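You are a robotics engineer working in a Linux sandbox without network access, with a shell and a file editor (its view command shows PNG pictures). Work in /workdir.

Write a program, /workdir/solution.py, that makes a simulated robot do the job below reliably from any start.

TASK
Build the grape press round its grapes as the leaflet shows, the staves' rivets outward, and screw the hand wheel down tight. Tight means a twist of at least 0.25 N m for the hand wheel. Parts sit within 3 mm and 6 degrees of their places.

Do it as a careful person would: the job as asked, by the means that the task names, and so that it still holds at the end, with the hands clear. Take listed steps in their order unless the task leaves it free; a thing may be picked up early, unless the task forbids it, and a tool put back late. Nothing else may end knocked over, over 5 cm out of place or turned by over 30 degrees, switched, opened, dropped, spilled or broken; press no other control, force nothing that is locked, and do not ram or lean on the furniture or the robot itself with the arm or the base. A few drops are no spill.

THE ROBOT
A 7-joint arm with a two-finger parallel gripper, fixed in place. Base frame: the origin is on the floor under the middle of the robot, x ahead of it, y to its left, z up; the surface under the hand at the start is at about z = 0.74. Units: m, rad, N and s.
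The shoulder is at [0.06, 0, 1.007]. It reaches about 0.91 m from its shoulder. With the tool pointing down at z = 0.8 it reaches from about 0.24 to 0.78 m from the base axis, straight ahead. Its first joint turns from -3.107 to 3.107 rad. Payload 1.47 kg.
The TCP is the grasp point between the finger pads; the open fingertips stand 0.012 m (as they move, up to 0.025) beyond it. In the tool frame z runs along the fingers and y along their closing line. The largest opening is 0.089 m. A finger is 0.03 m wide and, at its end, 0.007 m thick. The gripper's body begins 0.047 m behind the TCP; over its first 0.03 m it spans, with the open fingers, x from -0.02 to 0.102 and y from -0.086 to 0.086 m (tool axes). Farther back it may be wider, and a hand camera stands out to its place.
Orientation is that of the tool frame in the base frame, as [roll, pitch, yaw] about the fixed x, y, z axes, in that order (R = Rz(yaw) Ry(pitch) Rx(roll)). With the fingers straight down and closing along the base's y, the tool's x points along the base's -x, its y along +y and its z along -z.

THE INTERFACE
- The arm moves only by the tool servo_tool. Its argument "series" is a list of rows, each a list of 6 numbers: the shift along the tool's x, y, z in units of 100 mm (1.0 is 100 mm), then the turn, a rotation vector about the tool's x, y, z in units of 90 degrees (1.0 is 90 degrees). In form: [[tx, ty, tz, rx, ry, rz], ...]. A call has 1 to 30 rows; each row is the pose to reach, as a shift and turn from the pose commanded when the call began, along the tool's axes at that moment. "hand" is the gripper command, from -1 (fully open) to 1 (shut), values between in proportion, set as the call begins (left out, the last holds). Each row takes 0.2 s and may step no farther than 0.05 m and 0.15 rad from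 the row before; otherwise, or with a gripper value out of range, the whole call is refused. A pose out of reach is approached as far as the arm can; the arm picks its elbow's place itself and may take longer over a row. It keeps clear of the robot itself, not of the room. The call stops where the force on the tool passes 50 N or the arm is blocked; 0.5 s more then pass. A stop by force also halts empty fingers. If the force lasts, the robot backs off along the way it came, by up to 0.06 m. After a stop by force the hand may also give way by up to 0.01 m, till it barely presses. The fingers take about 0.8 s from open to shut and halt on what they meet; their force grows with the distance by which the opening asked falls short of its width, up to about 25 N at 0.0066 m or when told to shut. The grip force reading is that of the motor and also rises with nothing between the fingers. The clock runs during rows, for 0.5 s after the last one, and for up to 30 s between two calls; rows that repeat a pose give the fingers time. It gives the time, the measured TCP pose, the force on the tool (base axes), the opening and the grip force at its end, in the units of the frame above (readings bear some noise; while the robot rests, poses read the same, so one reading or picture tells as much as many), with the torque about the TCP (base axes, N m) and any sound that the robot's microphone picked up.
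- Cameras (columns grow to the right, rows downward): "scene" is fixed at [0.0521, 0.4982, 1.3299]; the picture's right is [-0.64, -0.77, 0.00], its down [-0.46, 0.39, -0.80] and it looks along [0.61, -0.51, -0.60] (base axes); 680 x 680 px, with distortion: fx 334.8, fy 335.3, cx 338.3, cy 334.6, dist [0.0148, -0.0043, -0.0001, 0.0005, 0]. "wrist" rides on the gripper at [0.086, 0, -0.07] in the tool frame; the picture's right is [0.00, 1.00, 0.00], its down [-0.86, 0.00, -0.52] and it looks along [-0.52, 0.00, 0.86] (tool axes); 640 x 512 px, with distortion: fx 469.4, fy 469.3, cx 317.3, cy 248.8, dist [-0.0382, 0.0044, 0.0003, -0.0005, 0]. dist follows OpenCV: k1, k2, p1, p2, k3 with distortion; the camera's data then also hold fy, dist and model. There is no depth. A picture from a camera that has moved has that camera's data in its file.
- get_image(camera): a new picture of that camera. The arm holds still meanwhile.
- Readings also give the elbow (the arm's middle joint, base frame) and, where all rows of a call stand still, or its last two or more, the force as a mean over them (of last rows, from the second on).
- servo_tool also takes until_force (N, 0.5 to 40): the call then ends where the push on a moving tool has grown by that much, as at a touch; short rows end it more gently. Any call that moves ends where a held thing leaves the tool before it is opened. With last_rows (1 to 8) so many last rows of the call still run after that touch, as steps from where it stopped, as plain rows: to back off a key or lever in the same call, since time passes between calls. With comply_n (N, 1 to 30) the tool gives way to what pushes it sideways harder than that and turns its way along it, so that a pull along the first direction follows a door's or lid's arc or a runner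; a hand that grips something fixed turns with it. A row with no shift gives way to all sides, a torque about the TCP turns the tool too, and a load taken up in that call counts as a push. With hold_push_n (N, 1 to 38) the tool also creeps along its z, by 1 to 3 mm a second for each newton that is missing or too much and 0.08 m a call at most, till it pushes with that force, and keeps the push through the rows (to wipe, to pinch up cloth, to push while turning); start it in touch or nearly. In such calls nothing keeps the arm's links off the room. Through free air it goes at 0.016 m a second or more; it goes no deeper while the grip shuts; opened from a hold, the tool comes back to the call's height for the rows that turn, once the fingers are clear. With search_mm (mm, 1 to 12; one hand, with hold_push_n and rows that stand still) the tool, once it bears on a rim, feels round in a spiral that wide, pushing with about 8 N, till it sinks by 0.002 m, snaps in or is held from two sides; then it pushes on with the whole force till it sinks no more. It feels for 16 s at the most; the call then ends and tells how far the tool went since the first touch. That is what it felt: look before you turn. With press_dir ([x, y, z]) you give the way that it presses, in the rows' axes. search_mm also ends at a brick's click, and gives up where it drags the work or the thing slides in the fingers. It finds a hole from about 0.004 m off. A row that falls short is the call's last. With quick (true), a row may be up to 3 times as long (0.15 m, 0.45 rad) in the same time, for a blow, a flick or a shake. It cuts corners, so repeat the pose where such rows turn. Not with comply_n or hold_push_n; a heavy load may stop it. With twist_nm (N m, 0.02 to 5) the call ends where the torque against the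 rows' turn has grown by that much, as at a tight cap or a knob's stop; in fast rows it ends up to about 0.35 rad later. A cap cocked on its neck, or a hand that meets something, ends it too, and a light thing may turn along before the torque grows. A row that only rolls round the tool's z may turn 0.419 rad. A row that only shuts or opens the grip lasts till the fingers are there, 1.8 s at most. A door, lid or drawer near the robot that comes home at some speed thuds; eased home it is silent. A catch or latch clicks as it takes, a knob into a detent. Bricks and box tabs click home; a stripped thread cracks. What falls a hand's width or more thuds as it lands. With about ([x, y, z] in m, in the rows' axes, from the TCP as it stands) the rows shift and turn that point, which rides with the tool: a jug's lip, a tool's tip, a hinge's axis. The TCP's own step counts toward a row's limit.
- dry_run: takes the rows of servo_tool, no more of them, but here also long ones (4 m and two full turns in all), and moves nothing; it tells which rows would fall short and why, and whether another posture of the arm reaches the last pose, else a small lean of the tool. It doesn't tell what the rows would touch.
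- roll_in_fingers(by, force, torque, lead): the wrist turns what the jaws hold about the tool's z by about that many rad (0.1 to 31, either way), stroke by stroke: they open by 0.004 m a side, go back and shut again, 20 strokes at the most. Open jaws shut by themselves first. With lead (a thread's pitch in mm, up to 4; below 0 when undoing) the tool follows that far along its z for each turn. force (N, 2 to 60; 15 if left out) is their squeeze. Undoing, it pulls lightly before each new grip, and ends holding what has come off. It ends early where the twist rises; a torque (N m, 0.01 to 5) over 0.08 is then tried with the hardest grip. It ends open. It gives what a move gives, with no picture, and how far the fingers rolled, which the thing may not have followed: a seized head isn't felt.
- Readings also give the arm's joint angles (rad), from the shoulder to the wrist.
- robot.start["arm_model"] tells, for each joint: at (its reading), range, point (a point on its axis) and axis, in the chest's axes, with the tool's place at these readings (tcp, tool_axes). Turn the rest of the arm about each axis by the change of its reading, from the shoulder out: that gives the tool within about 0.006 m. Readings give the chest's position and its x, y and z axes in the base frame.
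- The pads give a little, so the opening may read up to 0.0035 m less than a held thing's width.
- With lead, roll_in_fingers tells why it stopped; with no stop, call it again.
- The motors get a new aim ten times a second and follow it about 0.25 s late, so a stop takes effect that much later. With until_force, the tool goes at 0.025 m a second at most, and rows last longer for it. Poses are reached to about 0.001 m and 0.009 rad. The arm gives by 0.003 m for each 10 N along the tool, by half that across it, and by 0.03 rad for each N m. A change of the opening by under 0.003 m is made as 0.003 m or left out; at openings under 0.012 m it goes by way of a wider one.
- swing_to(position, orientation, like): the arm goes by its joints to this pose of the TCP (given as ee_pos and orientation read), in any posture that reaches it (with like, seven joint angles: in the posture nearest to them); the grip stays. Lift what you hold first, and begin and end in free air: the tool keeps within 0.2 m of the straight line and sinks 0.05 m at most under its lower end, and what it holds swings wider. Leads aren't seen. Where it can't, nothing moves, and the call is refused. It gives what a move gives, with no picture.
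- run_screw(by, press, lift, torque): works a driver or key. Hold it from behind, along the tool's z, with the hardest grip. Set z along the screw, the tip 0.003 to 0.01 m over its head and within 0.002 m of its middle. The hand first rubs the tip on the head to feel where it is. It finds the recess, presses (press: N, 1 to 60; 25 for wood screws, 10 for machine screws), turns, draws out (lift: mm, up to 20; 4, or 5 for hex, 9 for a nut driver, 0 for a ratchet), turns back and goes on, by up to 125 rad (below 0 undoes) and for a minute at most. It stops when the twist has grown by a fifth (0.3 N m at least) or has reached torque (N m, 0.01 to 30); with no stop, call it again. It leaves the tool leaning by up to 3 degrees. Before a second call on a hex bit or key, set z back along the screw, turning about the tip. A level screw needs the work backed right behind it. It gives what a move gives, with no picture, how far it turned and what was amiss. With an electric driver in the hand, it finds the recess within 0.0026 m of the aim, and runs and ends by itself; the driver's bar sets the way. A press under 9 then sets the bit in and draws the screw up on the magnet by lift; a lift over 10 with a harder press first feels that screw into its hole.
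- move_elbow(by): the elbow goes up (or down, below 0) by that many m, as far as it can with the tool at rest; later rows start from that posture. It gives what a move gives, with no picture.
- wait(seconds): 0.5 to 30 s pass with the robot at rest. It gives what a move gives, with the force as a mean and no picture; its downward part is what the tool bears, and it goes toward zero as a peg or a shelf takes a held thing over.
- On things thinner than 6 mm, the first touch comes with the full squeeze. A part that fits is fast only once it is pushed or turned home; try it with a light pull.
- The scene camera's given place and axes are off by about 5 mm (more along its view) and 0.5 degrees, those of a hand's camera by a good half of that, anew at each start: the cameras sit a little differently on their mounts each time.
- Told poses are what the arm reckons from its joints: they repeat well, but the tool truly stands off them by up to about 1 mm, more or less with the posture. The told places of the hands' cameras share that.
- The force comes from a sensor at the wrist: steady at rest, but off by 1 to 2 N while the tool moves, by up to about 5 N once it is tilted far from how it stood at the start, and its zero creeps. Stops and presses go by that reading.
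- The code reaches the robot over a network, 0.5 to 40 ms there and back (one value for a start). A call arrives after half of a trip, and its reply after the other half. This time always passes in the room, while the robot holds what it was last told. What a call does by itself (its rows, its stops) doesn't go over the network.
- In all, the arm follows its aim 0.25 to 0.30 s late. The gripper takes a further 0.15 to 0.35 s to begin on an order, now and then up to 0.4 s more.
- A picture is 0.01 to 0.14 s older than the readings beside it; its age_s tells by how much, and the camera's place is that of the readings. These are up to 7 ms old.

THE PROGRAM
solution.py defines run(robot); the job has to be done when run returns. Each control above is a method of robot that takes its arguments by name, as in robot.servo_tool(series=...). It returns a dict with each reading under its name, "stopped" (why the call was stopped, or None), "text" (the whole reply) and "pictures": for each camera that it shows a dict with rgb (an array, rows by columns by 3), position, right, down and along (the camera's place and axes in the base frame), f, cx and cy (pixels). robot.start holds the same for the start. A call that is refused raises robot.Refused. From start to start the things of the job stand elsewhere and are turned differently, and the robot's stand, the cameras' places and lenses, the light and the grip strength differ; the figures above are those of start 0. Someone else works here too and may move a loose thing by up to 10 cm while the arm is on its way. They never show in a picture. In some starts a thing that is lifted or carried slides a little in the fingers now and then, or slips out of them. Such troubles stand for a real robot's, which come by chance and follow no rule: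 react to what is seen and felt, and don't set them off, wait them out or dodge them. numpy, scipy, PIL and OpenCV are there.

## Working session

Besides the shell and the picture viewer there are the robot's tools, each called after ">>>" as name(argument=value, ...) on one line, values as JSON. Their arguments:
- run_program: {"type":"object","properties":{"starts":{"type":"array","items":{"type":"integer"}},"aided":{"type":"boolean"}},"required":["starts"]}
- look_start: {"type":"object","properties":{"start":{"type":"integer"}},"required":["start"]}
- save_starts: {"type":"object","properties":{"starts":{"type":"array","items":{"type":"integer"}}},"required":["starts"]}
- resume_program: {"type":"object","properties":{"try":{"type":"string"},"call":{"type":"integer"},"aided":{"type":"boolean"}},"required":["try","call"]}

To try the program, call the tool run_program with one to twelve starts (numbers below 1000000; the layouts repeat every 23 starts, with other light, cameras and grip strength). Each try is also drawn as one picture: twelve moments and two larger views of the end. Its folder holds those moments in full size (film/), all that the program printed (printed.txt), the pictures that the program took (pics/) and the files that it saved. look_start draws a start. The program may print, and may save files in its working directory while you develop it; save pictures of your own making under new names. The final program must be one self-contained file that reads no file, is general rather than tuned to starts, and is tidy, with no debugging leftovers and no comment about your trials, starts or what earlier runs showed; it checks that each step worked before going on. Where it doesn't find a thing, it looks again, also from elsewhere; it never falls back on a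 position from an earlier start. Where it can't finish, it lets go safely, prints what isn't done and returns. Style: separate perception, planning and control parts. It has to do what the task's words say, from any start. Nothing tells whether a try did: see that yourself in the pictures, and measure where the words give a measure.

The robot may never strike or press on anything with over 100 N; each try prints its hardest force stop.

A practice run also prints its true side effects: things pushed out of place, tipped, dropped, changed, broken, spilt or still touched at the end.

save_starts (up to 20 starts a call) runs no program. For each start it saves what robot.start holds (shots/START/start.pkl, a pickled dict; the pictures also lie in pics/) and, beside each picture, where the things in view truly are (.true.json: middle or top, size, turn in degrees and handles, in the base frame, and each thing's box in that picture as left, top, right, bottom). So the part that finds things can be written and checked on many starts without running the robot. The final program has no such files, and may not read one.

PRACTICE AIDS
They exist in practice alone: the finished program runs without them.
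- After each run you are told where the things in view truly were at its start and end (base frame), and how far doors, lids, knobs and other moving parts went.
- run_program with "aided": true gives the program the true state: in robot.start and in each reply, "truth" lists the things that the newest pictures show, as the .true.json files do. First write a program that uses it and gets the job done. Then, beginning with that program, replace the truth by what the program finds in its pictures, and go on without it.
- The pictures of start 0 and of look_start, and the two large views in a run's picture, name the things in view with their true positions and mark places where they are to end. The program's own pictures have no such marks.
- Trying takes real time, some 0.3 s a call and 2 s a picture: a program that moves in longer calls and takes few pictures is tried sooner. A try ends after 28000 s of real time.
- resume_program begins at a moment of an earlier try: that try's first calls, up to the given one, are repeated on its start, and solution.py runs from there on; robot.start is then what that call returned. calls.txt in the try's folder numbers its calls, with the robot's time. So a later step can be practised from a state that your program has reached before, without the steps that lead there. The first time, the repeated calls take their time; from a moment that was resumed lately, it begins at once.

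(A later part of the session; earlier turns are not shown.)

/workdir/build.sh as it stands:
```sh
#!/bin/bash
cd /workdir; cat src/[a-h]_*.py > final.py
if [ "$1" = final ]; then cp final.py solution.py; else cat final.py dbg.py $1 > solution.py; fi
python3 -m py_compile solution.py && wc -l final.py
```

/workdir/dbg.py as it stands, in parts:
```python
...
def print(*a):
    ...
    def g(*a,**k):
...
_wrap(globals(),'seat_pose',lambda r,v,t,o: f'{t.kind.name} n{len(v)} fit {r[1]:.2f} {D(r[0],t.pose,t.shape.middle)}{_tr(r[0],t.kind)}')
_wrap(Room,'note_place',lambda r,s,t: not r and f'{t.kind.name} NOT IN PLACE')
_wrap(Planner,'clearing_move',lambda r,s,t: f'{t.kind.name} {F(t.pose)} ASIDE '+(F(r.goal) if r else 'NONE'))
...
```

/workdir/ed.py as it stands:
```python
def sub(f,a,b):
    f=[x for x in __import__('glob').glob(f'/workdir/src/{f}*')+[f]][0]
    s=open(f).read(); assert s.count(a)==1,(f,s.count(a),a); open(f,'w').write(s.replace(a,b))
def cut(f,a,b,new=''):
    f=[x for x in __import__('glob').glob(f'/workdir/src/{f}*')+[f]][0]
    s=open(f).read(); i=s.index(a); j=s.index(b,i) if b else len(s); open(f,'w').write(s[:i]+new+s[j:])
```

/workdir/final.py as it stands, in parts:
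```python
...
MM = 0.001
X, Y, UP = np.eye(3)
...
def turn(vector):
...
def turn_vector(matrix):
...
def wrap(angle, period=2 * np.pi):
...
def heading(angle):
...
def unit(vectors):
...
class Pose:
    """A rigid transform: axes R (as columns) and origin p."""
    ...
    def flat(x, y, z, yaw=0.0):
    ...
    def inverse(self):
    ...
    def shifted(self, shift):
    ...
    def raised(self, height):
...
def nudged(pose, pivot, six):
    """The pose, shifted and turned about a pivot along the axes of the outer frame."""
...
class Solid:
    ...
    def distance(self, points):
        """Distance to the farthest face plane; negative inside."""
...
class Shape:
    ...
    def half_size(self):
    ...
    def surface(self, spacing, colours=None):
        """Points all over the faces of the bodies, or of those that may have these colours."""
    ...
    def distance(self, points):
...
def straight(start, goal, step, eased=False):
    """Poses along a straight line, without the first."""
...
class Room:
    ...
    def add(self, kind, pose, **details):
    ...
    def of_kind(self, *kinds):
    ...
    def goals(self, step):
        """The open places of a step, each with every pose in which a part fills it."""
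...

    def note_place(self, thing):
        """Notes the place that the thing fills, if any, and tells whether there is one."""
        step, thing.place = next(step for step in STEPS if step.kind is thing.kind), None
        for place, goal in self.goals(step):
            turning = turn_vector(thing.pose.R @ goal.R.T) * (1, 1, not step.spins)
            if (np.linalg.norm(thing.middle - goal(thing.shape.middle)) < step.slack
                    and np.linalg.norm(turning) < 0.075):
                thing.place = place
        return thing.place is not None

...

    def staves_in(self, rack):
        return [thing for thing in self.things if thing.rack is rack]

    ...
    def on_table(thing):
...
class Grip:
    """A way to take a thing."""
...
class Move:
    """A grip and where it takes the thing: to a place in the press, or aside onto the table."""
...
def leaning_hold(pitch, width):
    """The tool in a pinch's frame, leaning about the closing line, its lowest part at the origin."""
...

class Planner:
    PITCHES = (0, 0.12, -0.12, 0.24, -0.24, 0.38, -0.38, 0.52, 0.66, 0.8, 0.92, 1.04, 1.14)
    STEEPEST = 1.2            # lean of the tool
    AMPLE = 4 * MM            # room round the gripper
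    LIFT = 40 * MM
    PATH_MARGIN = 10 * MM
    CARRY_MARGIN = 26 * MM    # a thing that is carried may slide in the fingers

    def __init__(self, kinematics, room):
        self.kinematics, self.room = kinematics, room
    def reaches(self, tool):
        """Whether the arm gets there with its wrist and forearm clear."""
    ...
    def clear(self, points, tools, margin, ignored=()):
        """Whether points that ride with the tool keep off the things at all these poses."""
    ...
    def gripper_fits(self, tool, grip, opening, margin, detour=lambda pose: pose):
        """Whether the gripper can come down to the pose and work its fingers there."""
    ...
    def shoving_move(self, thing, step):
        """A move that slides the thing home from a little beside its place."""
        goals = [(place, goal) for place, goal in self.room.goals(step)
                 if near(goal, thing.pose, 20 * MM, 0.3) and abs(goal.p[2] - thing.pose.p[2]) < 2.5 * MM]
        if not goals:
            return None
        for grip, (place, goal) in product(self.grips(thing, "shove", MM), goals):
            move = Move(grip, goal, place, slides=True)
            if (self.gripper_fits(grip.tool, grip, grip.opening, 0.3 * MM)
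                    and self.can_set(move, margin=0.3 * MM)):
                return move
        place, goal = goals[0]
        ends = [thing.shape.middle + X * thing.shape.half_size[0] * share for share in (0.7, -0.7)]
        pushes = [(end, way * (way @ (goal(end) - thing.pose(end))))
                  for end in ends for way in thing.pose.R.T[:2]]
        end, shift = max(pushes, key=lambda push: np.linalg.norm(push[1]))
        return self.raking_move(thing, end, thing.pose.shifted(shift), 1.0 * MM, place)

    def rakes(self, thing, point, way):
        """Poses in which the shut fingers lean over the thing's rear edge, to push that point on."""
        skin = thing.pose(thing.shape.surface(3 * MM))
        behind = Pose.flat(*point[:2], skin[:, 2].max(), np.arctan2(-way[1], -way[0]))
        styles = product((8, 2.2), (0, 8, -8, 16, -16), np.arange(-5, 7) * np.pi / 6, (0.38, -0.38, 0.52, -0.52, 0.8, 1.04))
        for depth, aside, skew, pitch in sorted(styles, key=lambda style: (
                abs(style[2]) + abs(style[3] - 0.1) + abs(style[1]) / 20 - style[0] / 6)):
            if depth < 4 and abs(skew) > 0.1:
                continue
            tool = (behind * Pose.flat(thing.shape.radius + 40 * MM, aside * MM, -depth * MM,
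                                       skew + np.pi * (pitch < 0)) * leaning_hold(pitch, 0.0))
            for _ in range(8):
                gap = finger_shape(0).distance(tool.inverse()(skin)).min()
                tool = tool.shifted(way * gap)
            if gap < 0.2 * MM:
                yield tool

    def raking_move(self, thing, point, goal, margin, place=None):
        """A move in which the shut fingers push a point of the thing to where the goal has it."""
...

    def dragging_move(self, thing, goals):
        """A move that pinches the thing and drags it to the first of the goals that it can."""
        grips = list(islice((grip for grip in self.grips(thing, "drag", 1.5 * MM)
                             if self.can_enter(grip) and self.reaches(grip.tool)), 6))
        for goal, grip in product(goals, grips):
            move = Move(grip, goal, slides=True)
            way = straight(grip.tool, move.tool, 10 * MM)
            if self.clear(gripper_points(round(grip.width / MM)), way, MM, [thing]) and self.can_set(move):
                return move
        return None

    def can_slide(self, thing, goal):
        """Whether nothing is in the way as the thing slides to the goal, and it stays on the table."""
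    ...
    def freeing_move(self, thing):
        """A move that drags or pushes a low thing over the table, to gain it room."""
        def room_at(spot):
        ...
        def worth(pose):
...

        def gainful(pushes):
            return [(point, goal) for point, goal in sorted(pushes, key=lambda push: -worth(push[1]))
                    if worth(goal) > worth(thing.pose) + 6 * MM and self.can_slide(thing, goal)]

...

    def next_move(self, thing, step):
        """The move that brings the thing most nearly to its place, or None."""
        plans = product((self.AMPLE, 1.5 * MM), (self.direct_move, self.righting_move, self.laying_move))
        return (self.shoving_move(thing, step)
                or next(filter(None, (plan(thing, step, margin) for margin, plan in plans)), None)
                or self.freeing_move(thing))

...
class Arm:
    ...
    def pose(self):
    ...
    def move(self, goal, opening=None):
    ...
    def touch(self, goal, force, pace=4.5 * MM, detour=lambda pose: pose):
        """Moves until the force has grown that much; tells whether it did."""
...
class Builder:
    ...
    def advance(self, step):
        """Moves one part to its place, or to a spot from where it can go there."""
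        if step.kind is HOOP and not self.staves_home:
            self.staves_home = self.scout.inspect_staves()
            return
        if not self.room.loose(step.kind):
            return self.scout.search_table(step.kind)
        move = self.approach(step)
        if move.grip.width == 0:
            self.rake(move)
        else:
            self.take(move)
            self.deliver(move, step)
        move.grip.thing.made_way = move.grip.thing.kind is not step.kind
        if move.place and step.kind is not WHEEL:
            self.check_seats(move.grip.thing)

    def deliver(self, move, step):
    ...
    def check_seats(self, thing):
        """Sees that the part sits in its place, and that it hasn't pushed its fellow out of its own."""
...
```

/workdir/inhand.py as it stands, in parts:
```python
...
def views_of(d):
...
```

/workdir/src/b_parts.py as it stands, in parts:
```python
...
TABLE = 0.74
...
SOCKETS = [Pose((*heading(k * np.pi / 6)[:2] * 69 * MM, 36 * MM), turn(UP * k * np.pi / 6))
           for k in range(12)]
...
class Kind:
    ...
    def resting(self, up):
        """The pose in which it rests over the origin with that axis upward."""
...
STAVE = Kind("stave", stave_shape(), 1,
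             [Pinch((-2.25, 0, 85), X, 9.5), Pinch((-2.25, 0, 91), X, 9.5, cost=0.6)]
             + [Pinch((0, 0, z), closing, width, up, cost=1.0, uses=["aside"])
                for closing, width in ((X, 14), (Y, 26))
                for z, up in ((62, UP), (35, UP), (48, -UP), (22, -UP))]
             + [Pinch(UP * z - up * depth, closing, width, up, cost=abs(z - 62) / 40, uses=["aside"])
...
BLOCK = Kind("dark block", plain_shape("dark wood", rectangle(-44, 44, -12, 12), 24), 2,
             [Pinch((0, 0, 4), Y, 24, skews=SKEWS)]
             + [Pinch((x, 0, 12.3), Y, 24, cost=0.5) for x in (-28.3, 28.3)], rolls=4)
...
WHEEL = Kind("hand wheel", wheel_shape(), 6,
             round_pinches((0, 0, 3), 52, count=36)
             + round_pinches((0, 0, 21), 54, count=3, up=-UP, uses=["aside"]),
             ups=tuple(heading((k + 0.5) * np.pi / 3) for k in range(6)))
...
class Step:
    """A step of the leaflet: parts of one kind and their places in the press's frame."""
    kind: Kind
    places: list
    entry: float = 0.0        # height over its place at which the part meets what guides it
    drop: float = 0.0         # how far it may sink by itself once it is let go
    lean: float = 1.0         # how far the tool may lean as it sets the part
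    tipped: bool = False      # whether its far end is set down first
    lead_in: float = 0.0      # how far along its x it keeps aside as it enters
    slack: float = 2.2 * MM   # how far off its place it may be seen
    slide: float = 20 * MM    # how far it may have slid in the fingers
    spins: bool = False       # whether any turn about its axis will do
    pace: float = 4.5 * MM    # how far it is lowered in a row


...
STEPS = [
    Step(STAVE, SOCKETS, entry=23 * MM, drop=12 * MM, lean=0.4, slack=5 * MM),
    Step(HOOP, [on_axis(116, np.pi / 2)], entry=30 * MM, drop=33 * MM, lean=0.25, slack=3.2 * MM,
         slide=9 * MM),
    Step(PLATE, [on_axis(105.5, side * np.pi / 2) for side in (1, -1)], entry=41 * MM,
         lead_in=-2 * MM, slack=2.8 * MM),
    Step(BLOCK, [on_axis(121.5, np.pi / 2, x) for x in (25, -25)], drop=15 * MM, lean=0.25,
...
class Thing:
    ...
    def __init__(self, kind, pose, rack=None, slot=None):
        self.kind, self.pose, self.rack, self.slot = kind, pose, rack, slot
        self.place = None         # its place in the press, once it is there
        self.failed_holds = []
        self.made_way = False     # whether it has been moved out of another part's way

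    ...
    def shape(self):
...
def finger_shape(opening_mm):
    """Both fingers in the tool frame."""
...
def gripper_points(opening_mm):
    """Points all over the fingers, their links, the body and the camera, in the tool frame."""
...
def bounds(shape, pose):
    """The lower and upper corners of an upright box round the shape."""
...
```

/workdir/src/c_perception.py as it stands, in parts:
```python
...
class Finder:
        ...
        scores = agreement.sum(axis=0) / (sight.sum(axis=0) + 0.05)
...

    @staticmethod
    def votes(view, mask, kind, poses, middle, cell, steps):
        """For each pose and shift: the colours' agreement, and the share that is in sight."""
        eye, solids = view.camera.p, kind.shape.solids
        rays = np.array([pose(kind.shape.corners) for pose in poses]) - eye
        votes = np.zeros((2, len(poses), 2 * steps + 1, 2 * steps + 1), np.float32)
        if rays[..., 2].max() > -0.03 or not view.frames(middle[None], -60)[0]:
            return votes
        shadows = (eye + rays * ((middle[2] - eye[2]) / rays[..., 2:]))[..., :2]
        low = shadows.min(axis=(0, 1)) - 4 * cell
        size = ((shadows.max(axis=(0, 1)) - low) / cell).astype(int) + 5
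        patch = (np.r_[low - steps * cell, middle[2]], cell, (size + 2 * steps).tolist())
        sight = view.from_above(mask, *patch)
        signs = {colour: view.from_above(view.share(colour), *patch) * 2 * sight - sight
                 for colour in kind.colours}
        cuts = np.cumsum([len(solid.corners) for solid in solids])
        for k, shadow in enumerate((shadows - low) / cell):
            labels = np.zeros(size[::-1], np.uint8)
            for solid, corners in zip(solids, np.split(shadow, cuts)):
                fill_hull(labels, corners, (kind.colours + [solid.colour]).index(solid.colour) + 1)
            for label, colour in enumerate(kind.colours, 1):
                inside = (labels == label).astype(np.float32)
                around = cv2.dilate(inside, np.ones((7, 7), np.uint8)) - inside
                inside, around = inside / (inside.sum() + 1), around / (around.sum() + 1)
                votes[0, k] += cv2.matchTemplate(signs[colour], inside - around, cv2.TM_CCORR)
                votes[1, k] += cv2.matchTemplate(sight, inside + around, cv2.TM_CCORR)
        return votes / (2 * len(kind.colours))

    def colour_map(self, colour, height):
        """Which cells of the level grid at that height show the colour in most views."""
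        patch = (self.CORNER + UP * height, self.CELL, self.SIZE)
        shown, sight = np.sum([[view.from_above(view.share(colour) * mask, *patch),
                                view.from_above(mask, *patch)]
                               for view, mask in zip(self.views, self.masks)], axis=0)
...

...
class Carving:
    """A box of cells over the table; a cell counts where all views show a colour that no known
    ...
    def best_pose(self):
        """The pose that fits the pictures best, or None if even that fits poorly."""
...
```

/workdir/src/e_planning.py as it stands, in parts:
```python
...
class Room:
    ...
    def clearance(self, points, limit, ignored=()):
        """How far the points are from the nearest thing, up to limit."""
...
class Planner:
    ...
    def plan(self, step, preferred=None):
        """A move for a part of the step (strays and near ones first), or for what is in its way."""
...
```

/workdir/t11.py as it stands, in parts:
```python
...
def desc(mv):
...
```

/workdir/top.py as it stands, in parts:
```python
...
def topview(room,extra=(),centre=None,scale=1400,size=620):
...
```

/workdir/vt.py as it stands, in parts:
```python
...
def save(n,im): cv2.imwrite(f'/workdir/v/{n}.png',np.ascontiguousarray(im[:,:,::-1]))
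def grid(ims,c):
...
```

```bash
cd /workdir; cat acc.py; python3 acc.py 036 2>&1 | cut -c1-220 | head -40
```

```text
import pickle,glob,sys,numpy as np
for d in sorted(sum((glob.glob(f'runs/{r}*') for r in sys.argv[1:]),[])):
    V=pickle.load(open(d+'/views.pkl','rb'))
    T=[v['truth'] for v in V if v['truth'] and len(v['truth'])>=16]
    if not T: continue
    T=T[-1];est=V[-1]['things'][0][1]
    S=np.array([t['centre'] for t in T if 'stave' in t['name']]);c=S.mean(0)
    r=np.linalg.norm((S-c)[:,:2],axis=1)*1e3
    out=f"{d[5:]} est-c {((est-c)[:2]*1e3).round(1)} stave r {r.min():.1f}..{r.max():.1f} z {np.ptp(S[:,2])*1e3:.0f} tilt {max(t['tilt'] for t in T if 'stave' in t['name'])}"
    for t in T:
        if 'stave' in t['name']: continue
        p=(np.array(t['centre'])-c)[:2]*1e3
        if 'plate' in t['name']: p[1]-=np.sign(p[1])*30.4
        if 'block' in t['name']: p[0]-=np.sign(p[0])*25
        out+=f" | {t['name'][-5:]} {p.round(1)} {t['yaw']:.0f}"
    print(out)
036_start177 est-c [14.4 -3. ] stave r 55.5..87.8 z 82 tilt 91 |  hoop [-143.4  195.9] 96 | plate [-148.4  -69.7] 133 | block [ 146.6 -177.1] -100 | plate [-121.4 -261.7] 68
036_start178 est-c [-0.5  1.8] stave r 68.8..69.9 z 0 tilt 1 |  hoop [0.1 0.7] 91 | plate [-143.9  112.4] -20 | block [ 138.1 -251.2] 35 | plate [-140.9 -251.8] -70
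036_start179 est-c [ 0.7 -0.7] stave r 68.1..70.8 z 0 tilt 2 |  hoop [ 0.8 -0.1] -90 | plate [1.8 0.3] -90 | block [ 1.8 -1.1] -90 | plate [-0.2  0.5] 90
036_start180 est-c [-0.7  0.3] stave r 69.0..70.0 z 0 tilt 0 |  hoop [0.  0.6] -91 | plate [1.  1.2] 90 | block [0.  0.6] 90 | plate [0. 1.] -90
036_start181 est-c [-0.9 -1.6] stave r 69.1..70.1 z 0 tilt 1 |  hoop [-0.9  1.8] 89 | plate [ 0.1 -0.6] 90 | block [-0.9 -1.2] -90 | plate [ 0.1 -0.8] -90
036_start182 est-c [ 0.7 -0.7] stave r 68.4..70.1 z 0 tilt 1 |  hoop [-0.9  1.7] 89 | plate [ 2.1 -0.6] 90 | block [ 1.1 -0.3] 90 | plate [0.1 0.1] -90
036_start183 est-c [1.3 0.2] stave r 68.9..69.6 z 0 tilt 0 |  hoop [-1.1  0.9] 90 | plate [-0.1 -0.5] 90 | block [-0.1  1.9] -91 | plate [-0.1  0.3] -89
036_start184 est-c [0.4 0. ] stave r 68.4..70.3 z 0 tilt 1 |  hoop [0.8 1.1] 89 | plate [-0.2 -0.3] 90 | block [-0.2  1.1] -90 | plate [-0.2  0.5] -90
036_start185 est-c [-0.2  0.6] stave r 68.8..70.1 z 0 tilt 0 |  hoop [0.9 1.8] -93 | plate [-0.1 -0.8] -90 | block [-0.1  1.8] -89 | plate [-0.1  0.4] 90
036_start186 est-c [-0.8  0.5] stave r 68.3..70.0 z 0 tilt 2 |  hoop [2.  1.6] -93 | plate [ 0. -0.] -90 | block [-1.   0.6] 90 | plate [0.  0.2] 91
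036_start187 est-c [-1.   0.5] stave r 68.3..70.4 z 0 tilt 1 |  hoop [0.8 2.7] -93 | plate [-1.2 -0.7] 90 | block [-0.2 -1.3] -90 | plate [-0.2  0.1] -90
036_start188 est-c [-1.3  0.6] stave r 68.8..69.7 z 0 tilt 1 |  hoop [1.  1.8] 92 | plate [-1.  -0.8] -90 | block [-1.   2.8] 89 | plate [-0.   2.4] 91
```

```bash
cd /workdir; cat > /tmp/e2.py <<'EOF'
import sys; sys.path.insert(0,'/workdir')
from ed import *
cut('e_','    def note_place(self, thing):','    def staves_in(self, rack):','''    def built_on(self, thing):
        """The parts in place that come after the thing in the leaflet."""
        kinds = [step.kind for step in STEPS]
        return [other for other in self.of_kind(*kinds[kinds.index(thing.kind) + 1:]) if other.place]

    def note_place(self, thing):
        """Notes the place that the thing fills, if any.

        It may be a little farther off once it has been set there before, or is built on."""
        step, thing.place = next(step for step in STEPS if step.kind is thing.kind), None
        tries = 3 if self.built_on(thing) else thing.tries
        slack = max(step.slack, min(1.55 + 0.45 * tries, 3.2) * MM)
        for place, goal in self.goals(step):
            turning = turn_vector(thing.pose.R @ goal.R.T) * (1, 1, not step.spins)
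            if (np.linalg.norm(thing.middle - goal(thing.shape.middle)) < slack
                    and np.linalg.norm(turning) < 0.075):
                thing.place = place

    def loosen_above(self, thing):
        """What was built in after the thing has to be seen to again."""
        for other in self.built_on(thing):
            other.place = None

''')
sub('b_','''        self.failed_holds = []
''','''        self.tries = 0            # how often it has been set or shoved there
        self.failed_holds = []
''')
sub('b_','slack: float = 2.2 * MM ','slack: float = 2.0 * MM ')
sub('b_','''lean=0.25, slack=3.2 * MM,
         slide=9 * MM),''','''lean=0.25, slide=9 * MM),''')
sub('b_','''lead_in=-2 * MM, slack=2.8 * MM),''','''lead_in=-2 * MM),''')
sub('h_','''        move.grip.thing.made_way = move.grip.thing.kind is not step.kind
        if move.place and step.kind is not WHEEL:
            self.check_seats(move.grip.thing)
''','''        thing = move.grip.thing
        thing.made_way = thing.kind is not step.kind
        if move.place and step.kind is not WHEEL:
            thing.tries += 1
            self.check_seats(thing)
''')
EOF
python3 /tmp/e2.py; grep -n "note_place" src/*.py t*.py | cut -c1-140; sed -i "s/lambda r,s,t: not r and f'{t.kind.name} NOT IN PLACE'/lambda r,s,t: not t.place and f'{t.kind.name} NOT IN PLACE'/" dbg.py; ./build.sh
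cat > t33.py <<'EOF'
from top import *
V,mk=views_of('runs/036_start177');v=[x for x in V if x['n']==156][0]
room=room_at(v);pl=Planner(kin,room)
vs=[x for x in V if 140<=x['n']<=156];views=[mk(x) for x in vs]
p=Carving(views,room.things,room.table,STAVE,np.array([.505,-.014,.749]),0.13,3*MM).best_pose()
th=room.add(STAVE,p)
def r2(self,thing,point,goal,margin,place=None):
  shift=(goal(point)-thing.pose(point))*(1,1,0);out=[]
  n=[0,0,0,0]
  for contact in self.rakes(thing,thing.pose(point),unit(shift)):
        start=contact.shifted(-unit(shift)*(margin+1.5*MM));grip=Grip(thing,0.0,goal.inverse()*contact.shifted(shift),start);move=Move(grip,goal,place,slides=True);way=straight(start,move.tool,10*MM)
        n[0]+=1
        if not self.gripper_fits(start,grip,0.0,margin): continue
        n[1]+=1
        if not self.reaches(start.raised(self.LIFT)): continue
        n[2]+=1
        if not self.clear(gripper_points(0),way,margin,[thing]): continue
        n[3]+=1
  print('rake',margin,(point*1e3).round(),(shift*1e3).round(),n)
Planner.raking_move=r2
print(desc(pl.freeing_move(th)))
for s in (20,35,70,-20,-35,-70): print(s,pl.can_slide(th,p.shifted(p.R[:,2]*(1,1,0)*s*MM)))
a=topview(room,[(STAVE.shape,p)],scale=1800)
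v=[x for x in V if x['n']==128][0];room=room_at(v);b=topview(room,[(STAVE.shape,room.things[-1].pose)],scale=1800)
save('a',grid([b,a],2))
EOF
OMP_NUM_THREADS=1 timeout 300 python3 t33.py
```

```text
src/e_planning.py:50:    def note_place(self, thing):
src/g_scout.py:209:                self.room.note_place(thing)
src/g_scout.py:247:            self.room.note_place(thing)
t28.py:21:                room.things.append(s);s.pose=pose;print('   placed',room.note_place(s),desc(pl.next_move(s,STEPS[0])));break
t9.py:10:        if t.place: room.note_place(t)
2529 final.py
rake 0.003 [ 0.  0. 55.] [-60.  36.  -0.] [211, 0, 0, 0]
rake 0.003 [ 0.  0. 55.] [-30.  18.  -0.] [211, 0, 0, 0]
rake 0.003 [ 0.  0. 55.] [-17.  10.  -0.] [211, 0, 0, 0]
rake 0.003 [ 0.  0. 55.] [-18. -30.  -0.] [301, 1, 0, 0]
rake 0.003 [ 0.  0. 55.] [-10. -17.  -0.] [301, 1, 0, 0]
rake 0.003 [ 0.  0. 99.] [-14.  14.   0.] [212, 0, 0, 0]
rake 0.003 [ 0.  0. 11.] [ 14. -14.   0.] [216, 29, 27, 0]
rake 0.003 [ 0.  0. 99.] [-10.   8.   0.] [214, 0, 0, 0]
rake 0.003 [ 0.  0. 11.] [10. -8.  0.] [223, 34, 31, 0]
rake 0.003 [ 0.  0. 99.] [19. -6.  0.] [23, 0, 0, 0]
rake 0.003 [ 0.  0. 11.] [-19.   6.   0.] [238, 0, 0, 0]
rake 0.001 [ 0.  0. 55.] [-60.  36.  -0.] [211, 0, 0, 0]
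rake 0.001 [ 0.  0. 55.] [-30.  18.  -0.] [211, 0, 0, 0]
rake 0.001 [ 0.  0. 55.] [-17.  10.  -0.] [211, 0, 0, 0]
rake 0.001 [ 0.  0. 55.] [-18. -30.  -0.] [301, 5, 4, 0]
rake 0.001 [ 0.  0. 55.] [-10. -17.  -0.] [301, 5, 4, 0]
rake 0.001 [ 0.  0. 99.] [-14.  14.   0.] [212, 0, 0, 0]
rake 0.001 [ 0.  0. 11.] [ 14. -14.   0.] [216, 31, 29, 0]
rake 0.001 [ 0.  0. 99.] [-10.   8.   0.] [214, 0, 0, 0]
rake 0.001 [ 0.  0. 11.] [10. -8.  0.] [223, 37, 34, 0]
rake 0.001 [ 0.  0. 99.] [19. -6.  0.] [23, 0, 0, 0]
rake 0.001 [ 0.  0. 11.] [-19.   6.   0.] [238, 0, 0, 0]
NONE
20 True
35 True
70 False
-20 True
-35 True
-70 True
```

View /workdir/v/a.png

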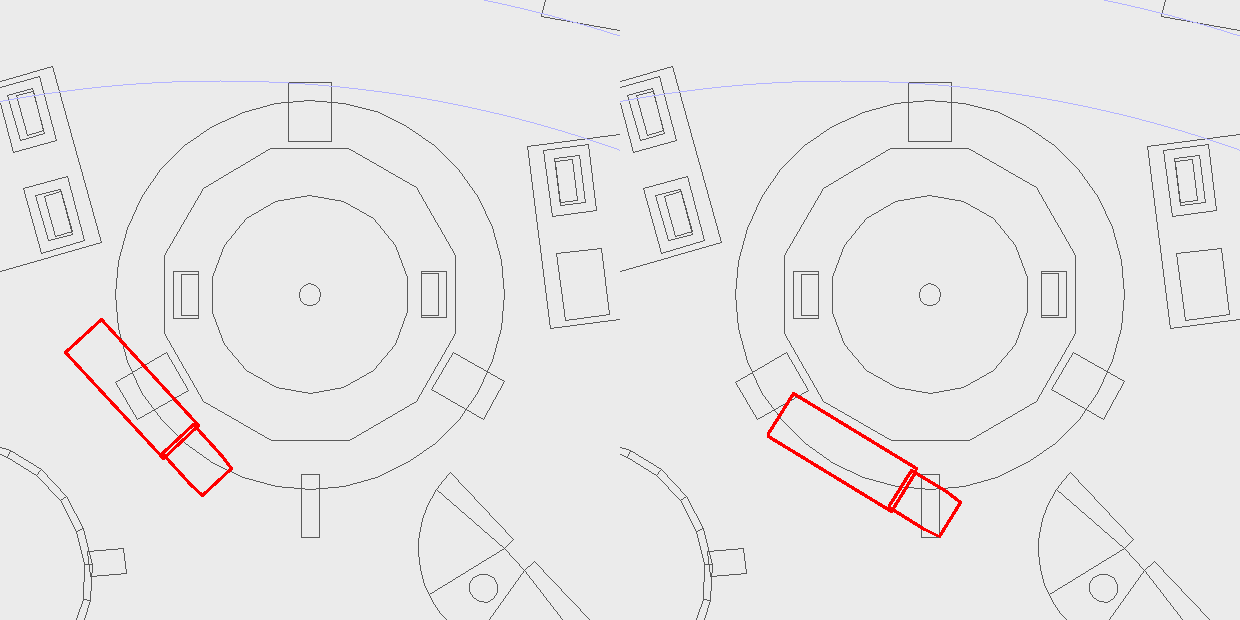

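```bash
cd /workdir; cat > /tmp/e3.py <<'EOF'
import sys; sys.path.insert(0,'/workdir')
from ed import *
sub('e_','''class Planner:
''','''def pushed(thing, point, shift):
    """The thing's pose after a finger has pushed it at that point; it turns as it slides."""
    pose, spread = thing.pose, (0.75 * thing.shape.radius) ** 2
    for step in [shift / 8] * 8:
        lever = (point - pose(thing.shape.middle)) * (1, 1, 0)
        angle = np.cross(lever, step)[2] / (spread + lever @ lever)
        pose, point = nudged(pose, point, np.r_[step, 0, 0, angle]), point + step
    return pose


class Planner:
''')
sub('e_','''        return self.raking_move(thing, end, thing.pose.shifted(shift), 1.0 * MM, place)
''','''        return next(self.raking_moves(thing, thing.pose(end), shift * (1, 1, 0), MM, place), None)
''')
cut('e_','    def rakes(self, thing, point, way):','    def dragging_move(','''    @staticmethod
    def rakes(thing, point, way):
        """Poses in which the shut fingers lean over the thing's rear edge, to push that point on;
        each with the point that they touch."""
        skin = thing.pose(thing.shape.surface(3 * MM))
        levers = np.abs(np.cross(skin - thing.middle, way)[:, 2])
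        behind = Pose.flat(*point[:2], skin[:, 2].max(), np.arctan2(-way[1], -way[0]))
        styles = product((8, 2.2), (0, 8, -8, 16, -16), np.arange(-5, 7) * np.pi / 6,
                         (0.38, -0.38, 0.52, -0.52, 0.8, 1.04))
        for depth, aside, skew, pitch in sorted(styles, key=lambda style: (
                abs(style[2]) + abs(style[3] - 0.1) + abs(style[1]) / 20 - style[0] / 6)):
            if depth < 4 and abs(skew) > 0.1:
                continue
            tool = (behind * Pose.flat(thing.shape.radius + 40 * MM, aside * MM, -depth * MM,
                                       skew + np.pi * (pitch < 0)) * leaning_hold(pitch, 0.0))
            for _ in range(8):
                gaps = finger_shape(0).distance(tool.inverse()(skin))
                tool = tool.shifted(way * gaps.min())
            if gaps.min() < 0.2 * MM:
                yield tool, skin[np.argmin(gaps + levers / 30)]

    def raking_moves(self, thing, point, shift, margin, place=None):
        """Moves in which the shut fingers push the thing so far, at about that point."""
        for contact, touched in self.rakes(thing, point, unit(shift)):
            start, end = contact.shifted(-unit(shift) * (margin + 1.5 * MM)), contact.shifted(shift)
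            goal, way = pushed(thing, touched, shift), straight(start, end, 10 * MM)
            grip = Grip(thing, 0.0, goal.inverse() * end, start)
            if (self.gripper_fits(start, grip, 0.0, margin)
                    and self.clear(gripper_points(0), way, margin, [thing])
                    and all(map(self.reaches, [start.raised(self.LIFT), start] + way))):
                yield Move(grip, goal, place, slides=True)

''')
cut('e_','''        def gainful(pushes):''','    def next_move(','''        def gainful(goal):
            return worth(goal) > worth(thing.pose) + 4 * MM and self.can_slide(thing, goal)

        shape = thing.shape
        if bounds(shape, thing.pose)[1][2] > TABLE + 40 * MM or not self.room.on_table(thing):
            return None
        ends = shape.middle + np.outer([0.8, -0.8], shape.half_size * (shape.half_size == shape.half_size.max()))
        square = unit(thing.pose.R[:, np.argmin(np.abs(thing.pose.R[2]))] * (1, 1, 0))
        shifts = np.array([[turn(UP * k * np.pi / 6) @ square * length * MM for length in (70, 35, 20, 12)]
                           for k in range(12)])
        goals = filter(gainful, map(thing.pose.shifted, np.vstack(shifts)))
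        drag = self.dragging_move(thing, sorted(goals, key=worth, reverse=True))
        if drag:
            return drag
        pushes = [(thing.middle, shift) for shift in np.vstack(shifts[::3 if thing.kind in (STAVE, BLOCK) else 1])]
        pushes += [(end, shift) for end, shift in product(thing.pose(ends), np.vstack(shifts[::3, 1:]))
                   if thing.kind in (STAVE, BLOCK) and abs(unit(shift) @ unit(end - thing.middle)) < 0.5]
        pushes = sorted((push for push in pushes if gainful(pushed(thing, *push))),
                        key=lambda push: -worth(pushed(thing, *push)))
        for margin in (3 * MM, 1 * MM):
            moves = (move for push in pushes for move in islice(self.raking_moves(thing, *push, margin), 6)
                     if gainful(move.goal))
            best = max(islice(moves, 14), key=lambda move: worth(move.goal), default=None)
            if best:
                return best
        return None

''')
EOF
python3 /tmp/e3.py; ./build.sh; grep -c "open 0 " runs/03*/log.txt runs/029*/log.txt | grep -v ":0"; cat t15.py | head -20
```

```text
2548 final.py
runs/033_start161/log.txt:2
runs/035_start160/log.txt:1
runs/035_start164/log.txt:3
runs/035_start176/log.txt:3
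runs/036_start177/log.txt:3
runs/036_start186/log.txt:2
runs/029_start102/log.txt:20
runs/029_start106/log.txt:7
runs/029_start218/log.txt:11
from t11 import *
def chain_(room,th):
    pl=Planner(kin,room);step=next(s for s in STEPS if s.kind is th.kind)
    for k in range(4):
        t=time.time();mv=pl.next_move(th,step);print('  ',desc(mv),mv and (np.round(mv.grip.slant,3)[:2],np.round(mv.grip.escape,3)[:2],round(lean_of(mv.tool),2)),f'{time.time()-t:.0f}s',flush=True)
        if mv is None or mv.place is not None: break
        th.pose=mv.goal
if __name__=='__main__':
  V,mk=views_of('runs/023_start82');v=[x for x in V if x['n']>510][0];room=room_at(v)
  a=np.radians(124);z=heading(a)*-1;R=np.column_stack([UP,np.cross(z,UP),z]);th=(room.loose(STAVE) or [room.add(STAVE,Pose((.606,.161,TABLE+.007),R))])[0]
  print('under tray');chain_(room,th)
  V,mk=views_of('runs/023_start85');v=[x for x in V if x['n']>250][0]
  def rest(kind,R,x,y):
    p=Pose((x,y,0),R);return p.raised(TABLE-p(kind.shape.corners)[:,2].min())
  for kind,rv in ((PLATE,(0,-np.pi+0.72,0)),(PLATE,(0,np.pi,0)),(PLATE,(0,np.pi-.78,0)),(WHEEL,(0,np.pi,0)),(WHEEL,(np.pi/2,0,0))):
    for yaw in (0,2,4):
      room=room_at(v);th=room.loose(kind)[0];th.pose=rest(kind,turn(UP*yaw)@turn(rv),0.46,0.1)
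      print(kind.name,rv,yaw);chain_(room,th)
```

```bash
cd /workdir; cat > t34.py <<'EOF'
from top import *
import os
if os.environ.get('OLD'): exec(compile(open(os.environ['OLD']+'/e_planning.py').read(),'old','exec'))
seed=int(sys.argv[1]);N=int(sys.argv[2]);rng=np.random.default_rng(seed)
rooms={};ims=[];trail=[]
def base(s):
    if s not in rooms: V,mk=views_of(f'runs/025_start{s}');rooms[s]=[v for v in V if len(v['things'])>20][0]
    room=room_at(rooms[s]);room.things=[t for t in room.things if t.kind is not STAVE]
    for p in SOCKETS[:11]: room.add(STAVE,room.press.pose*p).place=p
    return room
def simulate(th,mv,r2):
    a,b=mv.grip.tool,mv.tool;d=b.p-a.p;n=int(np.linalg.norm(d)/MM)+1;w=unit(d)
    pose=nudged(th.pose,th.middle,np.r_[r2.normal(size=2)*.7*MM,0,0,0,r2.normal()*.015]);c=r2.uniform(.55,.95)*th.shape.radius;S=th.shape.surface(3*MM)
    off=r2.normal(size=2)*5*MM
    for k in range(1,n+1):
        tool=a.shifted(d*k/n)
        for _ in range(3):
            skin=pose(S);g=finger_shape(0).distance(tool.inverse()(skin))
            if g.min()>-.05*MM: break
            pt=skin[g.argmin()];step=w*min(-g.min(),1*MM);lever=(pt-pose(th.shape.middle)+np.r_[off,0])*(1,1,0)
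            pose=nudged(pose,pt,np.r_[step,0,0,np.cross(lever,step)[2]/(c*c+lever@lever)])
    return pose
def solve(room,th,r2,n=7):
    pl=Planner(kin,room);out=[]
    for k in range(n):
        mv=pl.plan(STEPS[0],th)
        if mv is None: return False,out
        t=mv.grip.thing
        out.append((f'rake{np.linalg.norm(mv.tool.p-mv.grip.tool.p)*1e3:.0f}' if mv.grip.width==0 else 'drag' if mv.slides else 'take')+('' if t is th else ':'+t.kind.name))
        if not mv.slides and t is th: return True,out
        t.pose=simulate(t,mv,r2) if mv.grip.width==0 else mv.goal
        trail.append((t.shape,t.pose));t.made_way=t is not th
    return False,out
only=[int(x) for x in sys.argv[3:]]
for i in range(N):
    s=rng.choice([86,87,88,89,90,91,92,93,94,95,96]);room=base(s)
    while True:
        a=rng.uniform(.9,2*np.pi-.9);r=rng.uniform(.100,.130);up=STAVE.ups[rng.choice(4,p=(.35,.35,.15,.15))]
        pose=Pose.flat(*(room.press.pose.p+heading(a)*r),rng.uniform(0,7))*STAVE.resting(up)
        rel=np.degrees(wrap(np.arctan2(pose.R[1,2],pose.R[0,2])-a,np.pi))
        if abs(rel)>55 and room.clearance(pose(STAVE.shape.surface(3*MM)),0.01)>0: break
    if only and i not in only: continue
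    t=time.time();trail[:]=[(STAVE.shape,pose)];th=room.add(STAVE,pose);ok,out=solve(room,th,np.random.default_rng(i))
    print(seed,i,s,f'r{r*1e3:.0f} a{np.degrees(a):.0f} rel{rel:.0f}',up.round().astype(int).tolist(),ok,*out,f'{time.time()-t:.0f}s',flush=True)
    if only: ims.append(topview(room,trail))
if only: save('a',grid(ims,3))
EOF
(OMP_NUM_THREADS=1 OLD=/tmp/src_bak9 timeout 3000 python3 t34.py 1 60 > /tmp/mc_old 2>&1 &  OMP_NUM_THREADS=1 timeout 3000 python3 t34.py 1 60 > /tmp/mc_new 2>&1 & ) ; sleep 120; cat /tmp/mc_old /tmp/mc_new
```

```text
1 0 91 r125 a160 rel60 [-1, 0, 0] True drag take 2s
1 1 91 r114 a187 rel70 [1, 0, 0] True take 2s
1 2 94 r114 a277 rel86 [1, 0, 0] True rake75 drag take 5s
1 3 95 r123 a255 rel-67 [-1, 0, 0] True take 2s
1 4 96 r102 a180 rel85 [-1, 0, 0] False rake24 rake22 take:half plate 52s
1 5 93 r101 a284 rel-63 [1, 0, 0] True drag take 3s
1 6 90 r114 a147 rel-58 [1, 0, 0] True take 2s
1 7 88 r123 a190 rel55 [-1, 0, 0] True take 0s
1 8 92 r106 a73 rel-67 [-1, 0, 0] True rake24 drag take 8s
1 9 86 r113 a276 rel-84 [1, 0, 0] True rake75 take 2s
1 10 86 r128 a217 rel85 [1, 0, 0] True drag take 2s
1 11 92 r100 a304 rel79 [-1, 0, 0] False drag:rack 24s
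1 12 86 r124 a200 rel-86 [1, 0, 0] True drag take 2s
1 0 91 r125 a160 rel60 [-1, 0, 0] True drag take 2s
1 1 91 r114 a187 rel70 [1, 0, 0] True take 2s
1 2 94 r114 a277 rel86 [1, 0, 0] True rake75 drag take 9s
1 3 95 r123 a255 rel-67 [-1, 0, 0] True take 2s
1 4 96 r102 a180 rel85 [-1, 0, 0] False rake25 take:half plate 57s
1 5 93 r101 a284 rel-63 [1, 0, 0] True drag take 3s
1 6 90 r114 a147 rel-58 [1, 0, 0] True take 2s
1 7 88 r123 a190 rel55 [-1, 0, 0] True take 0s
1 8 92 r106 a73 rel-67 [-1, 0, 0] False rake39 drag 24s
1 9 86 r113 a276 rel-84 [1, 0, 0] True rake75 take 9s
1 10 86 r128 a217 rel85 [1, 0, 0] True drag take 2s
```

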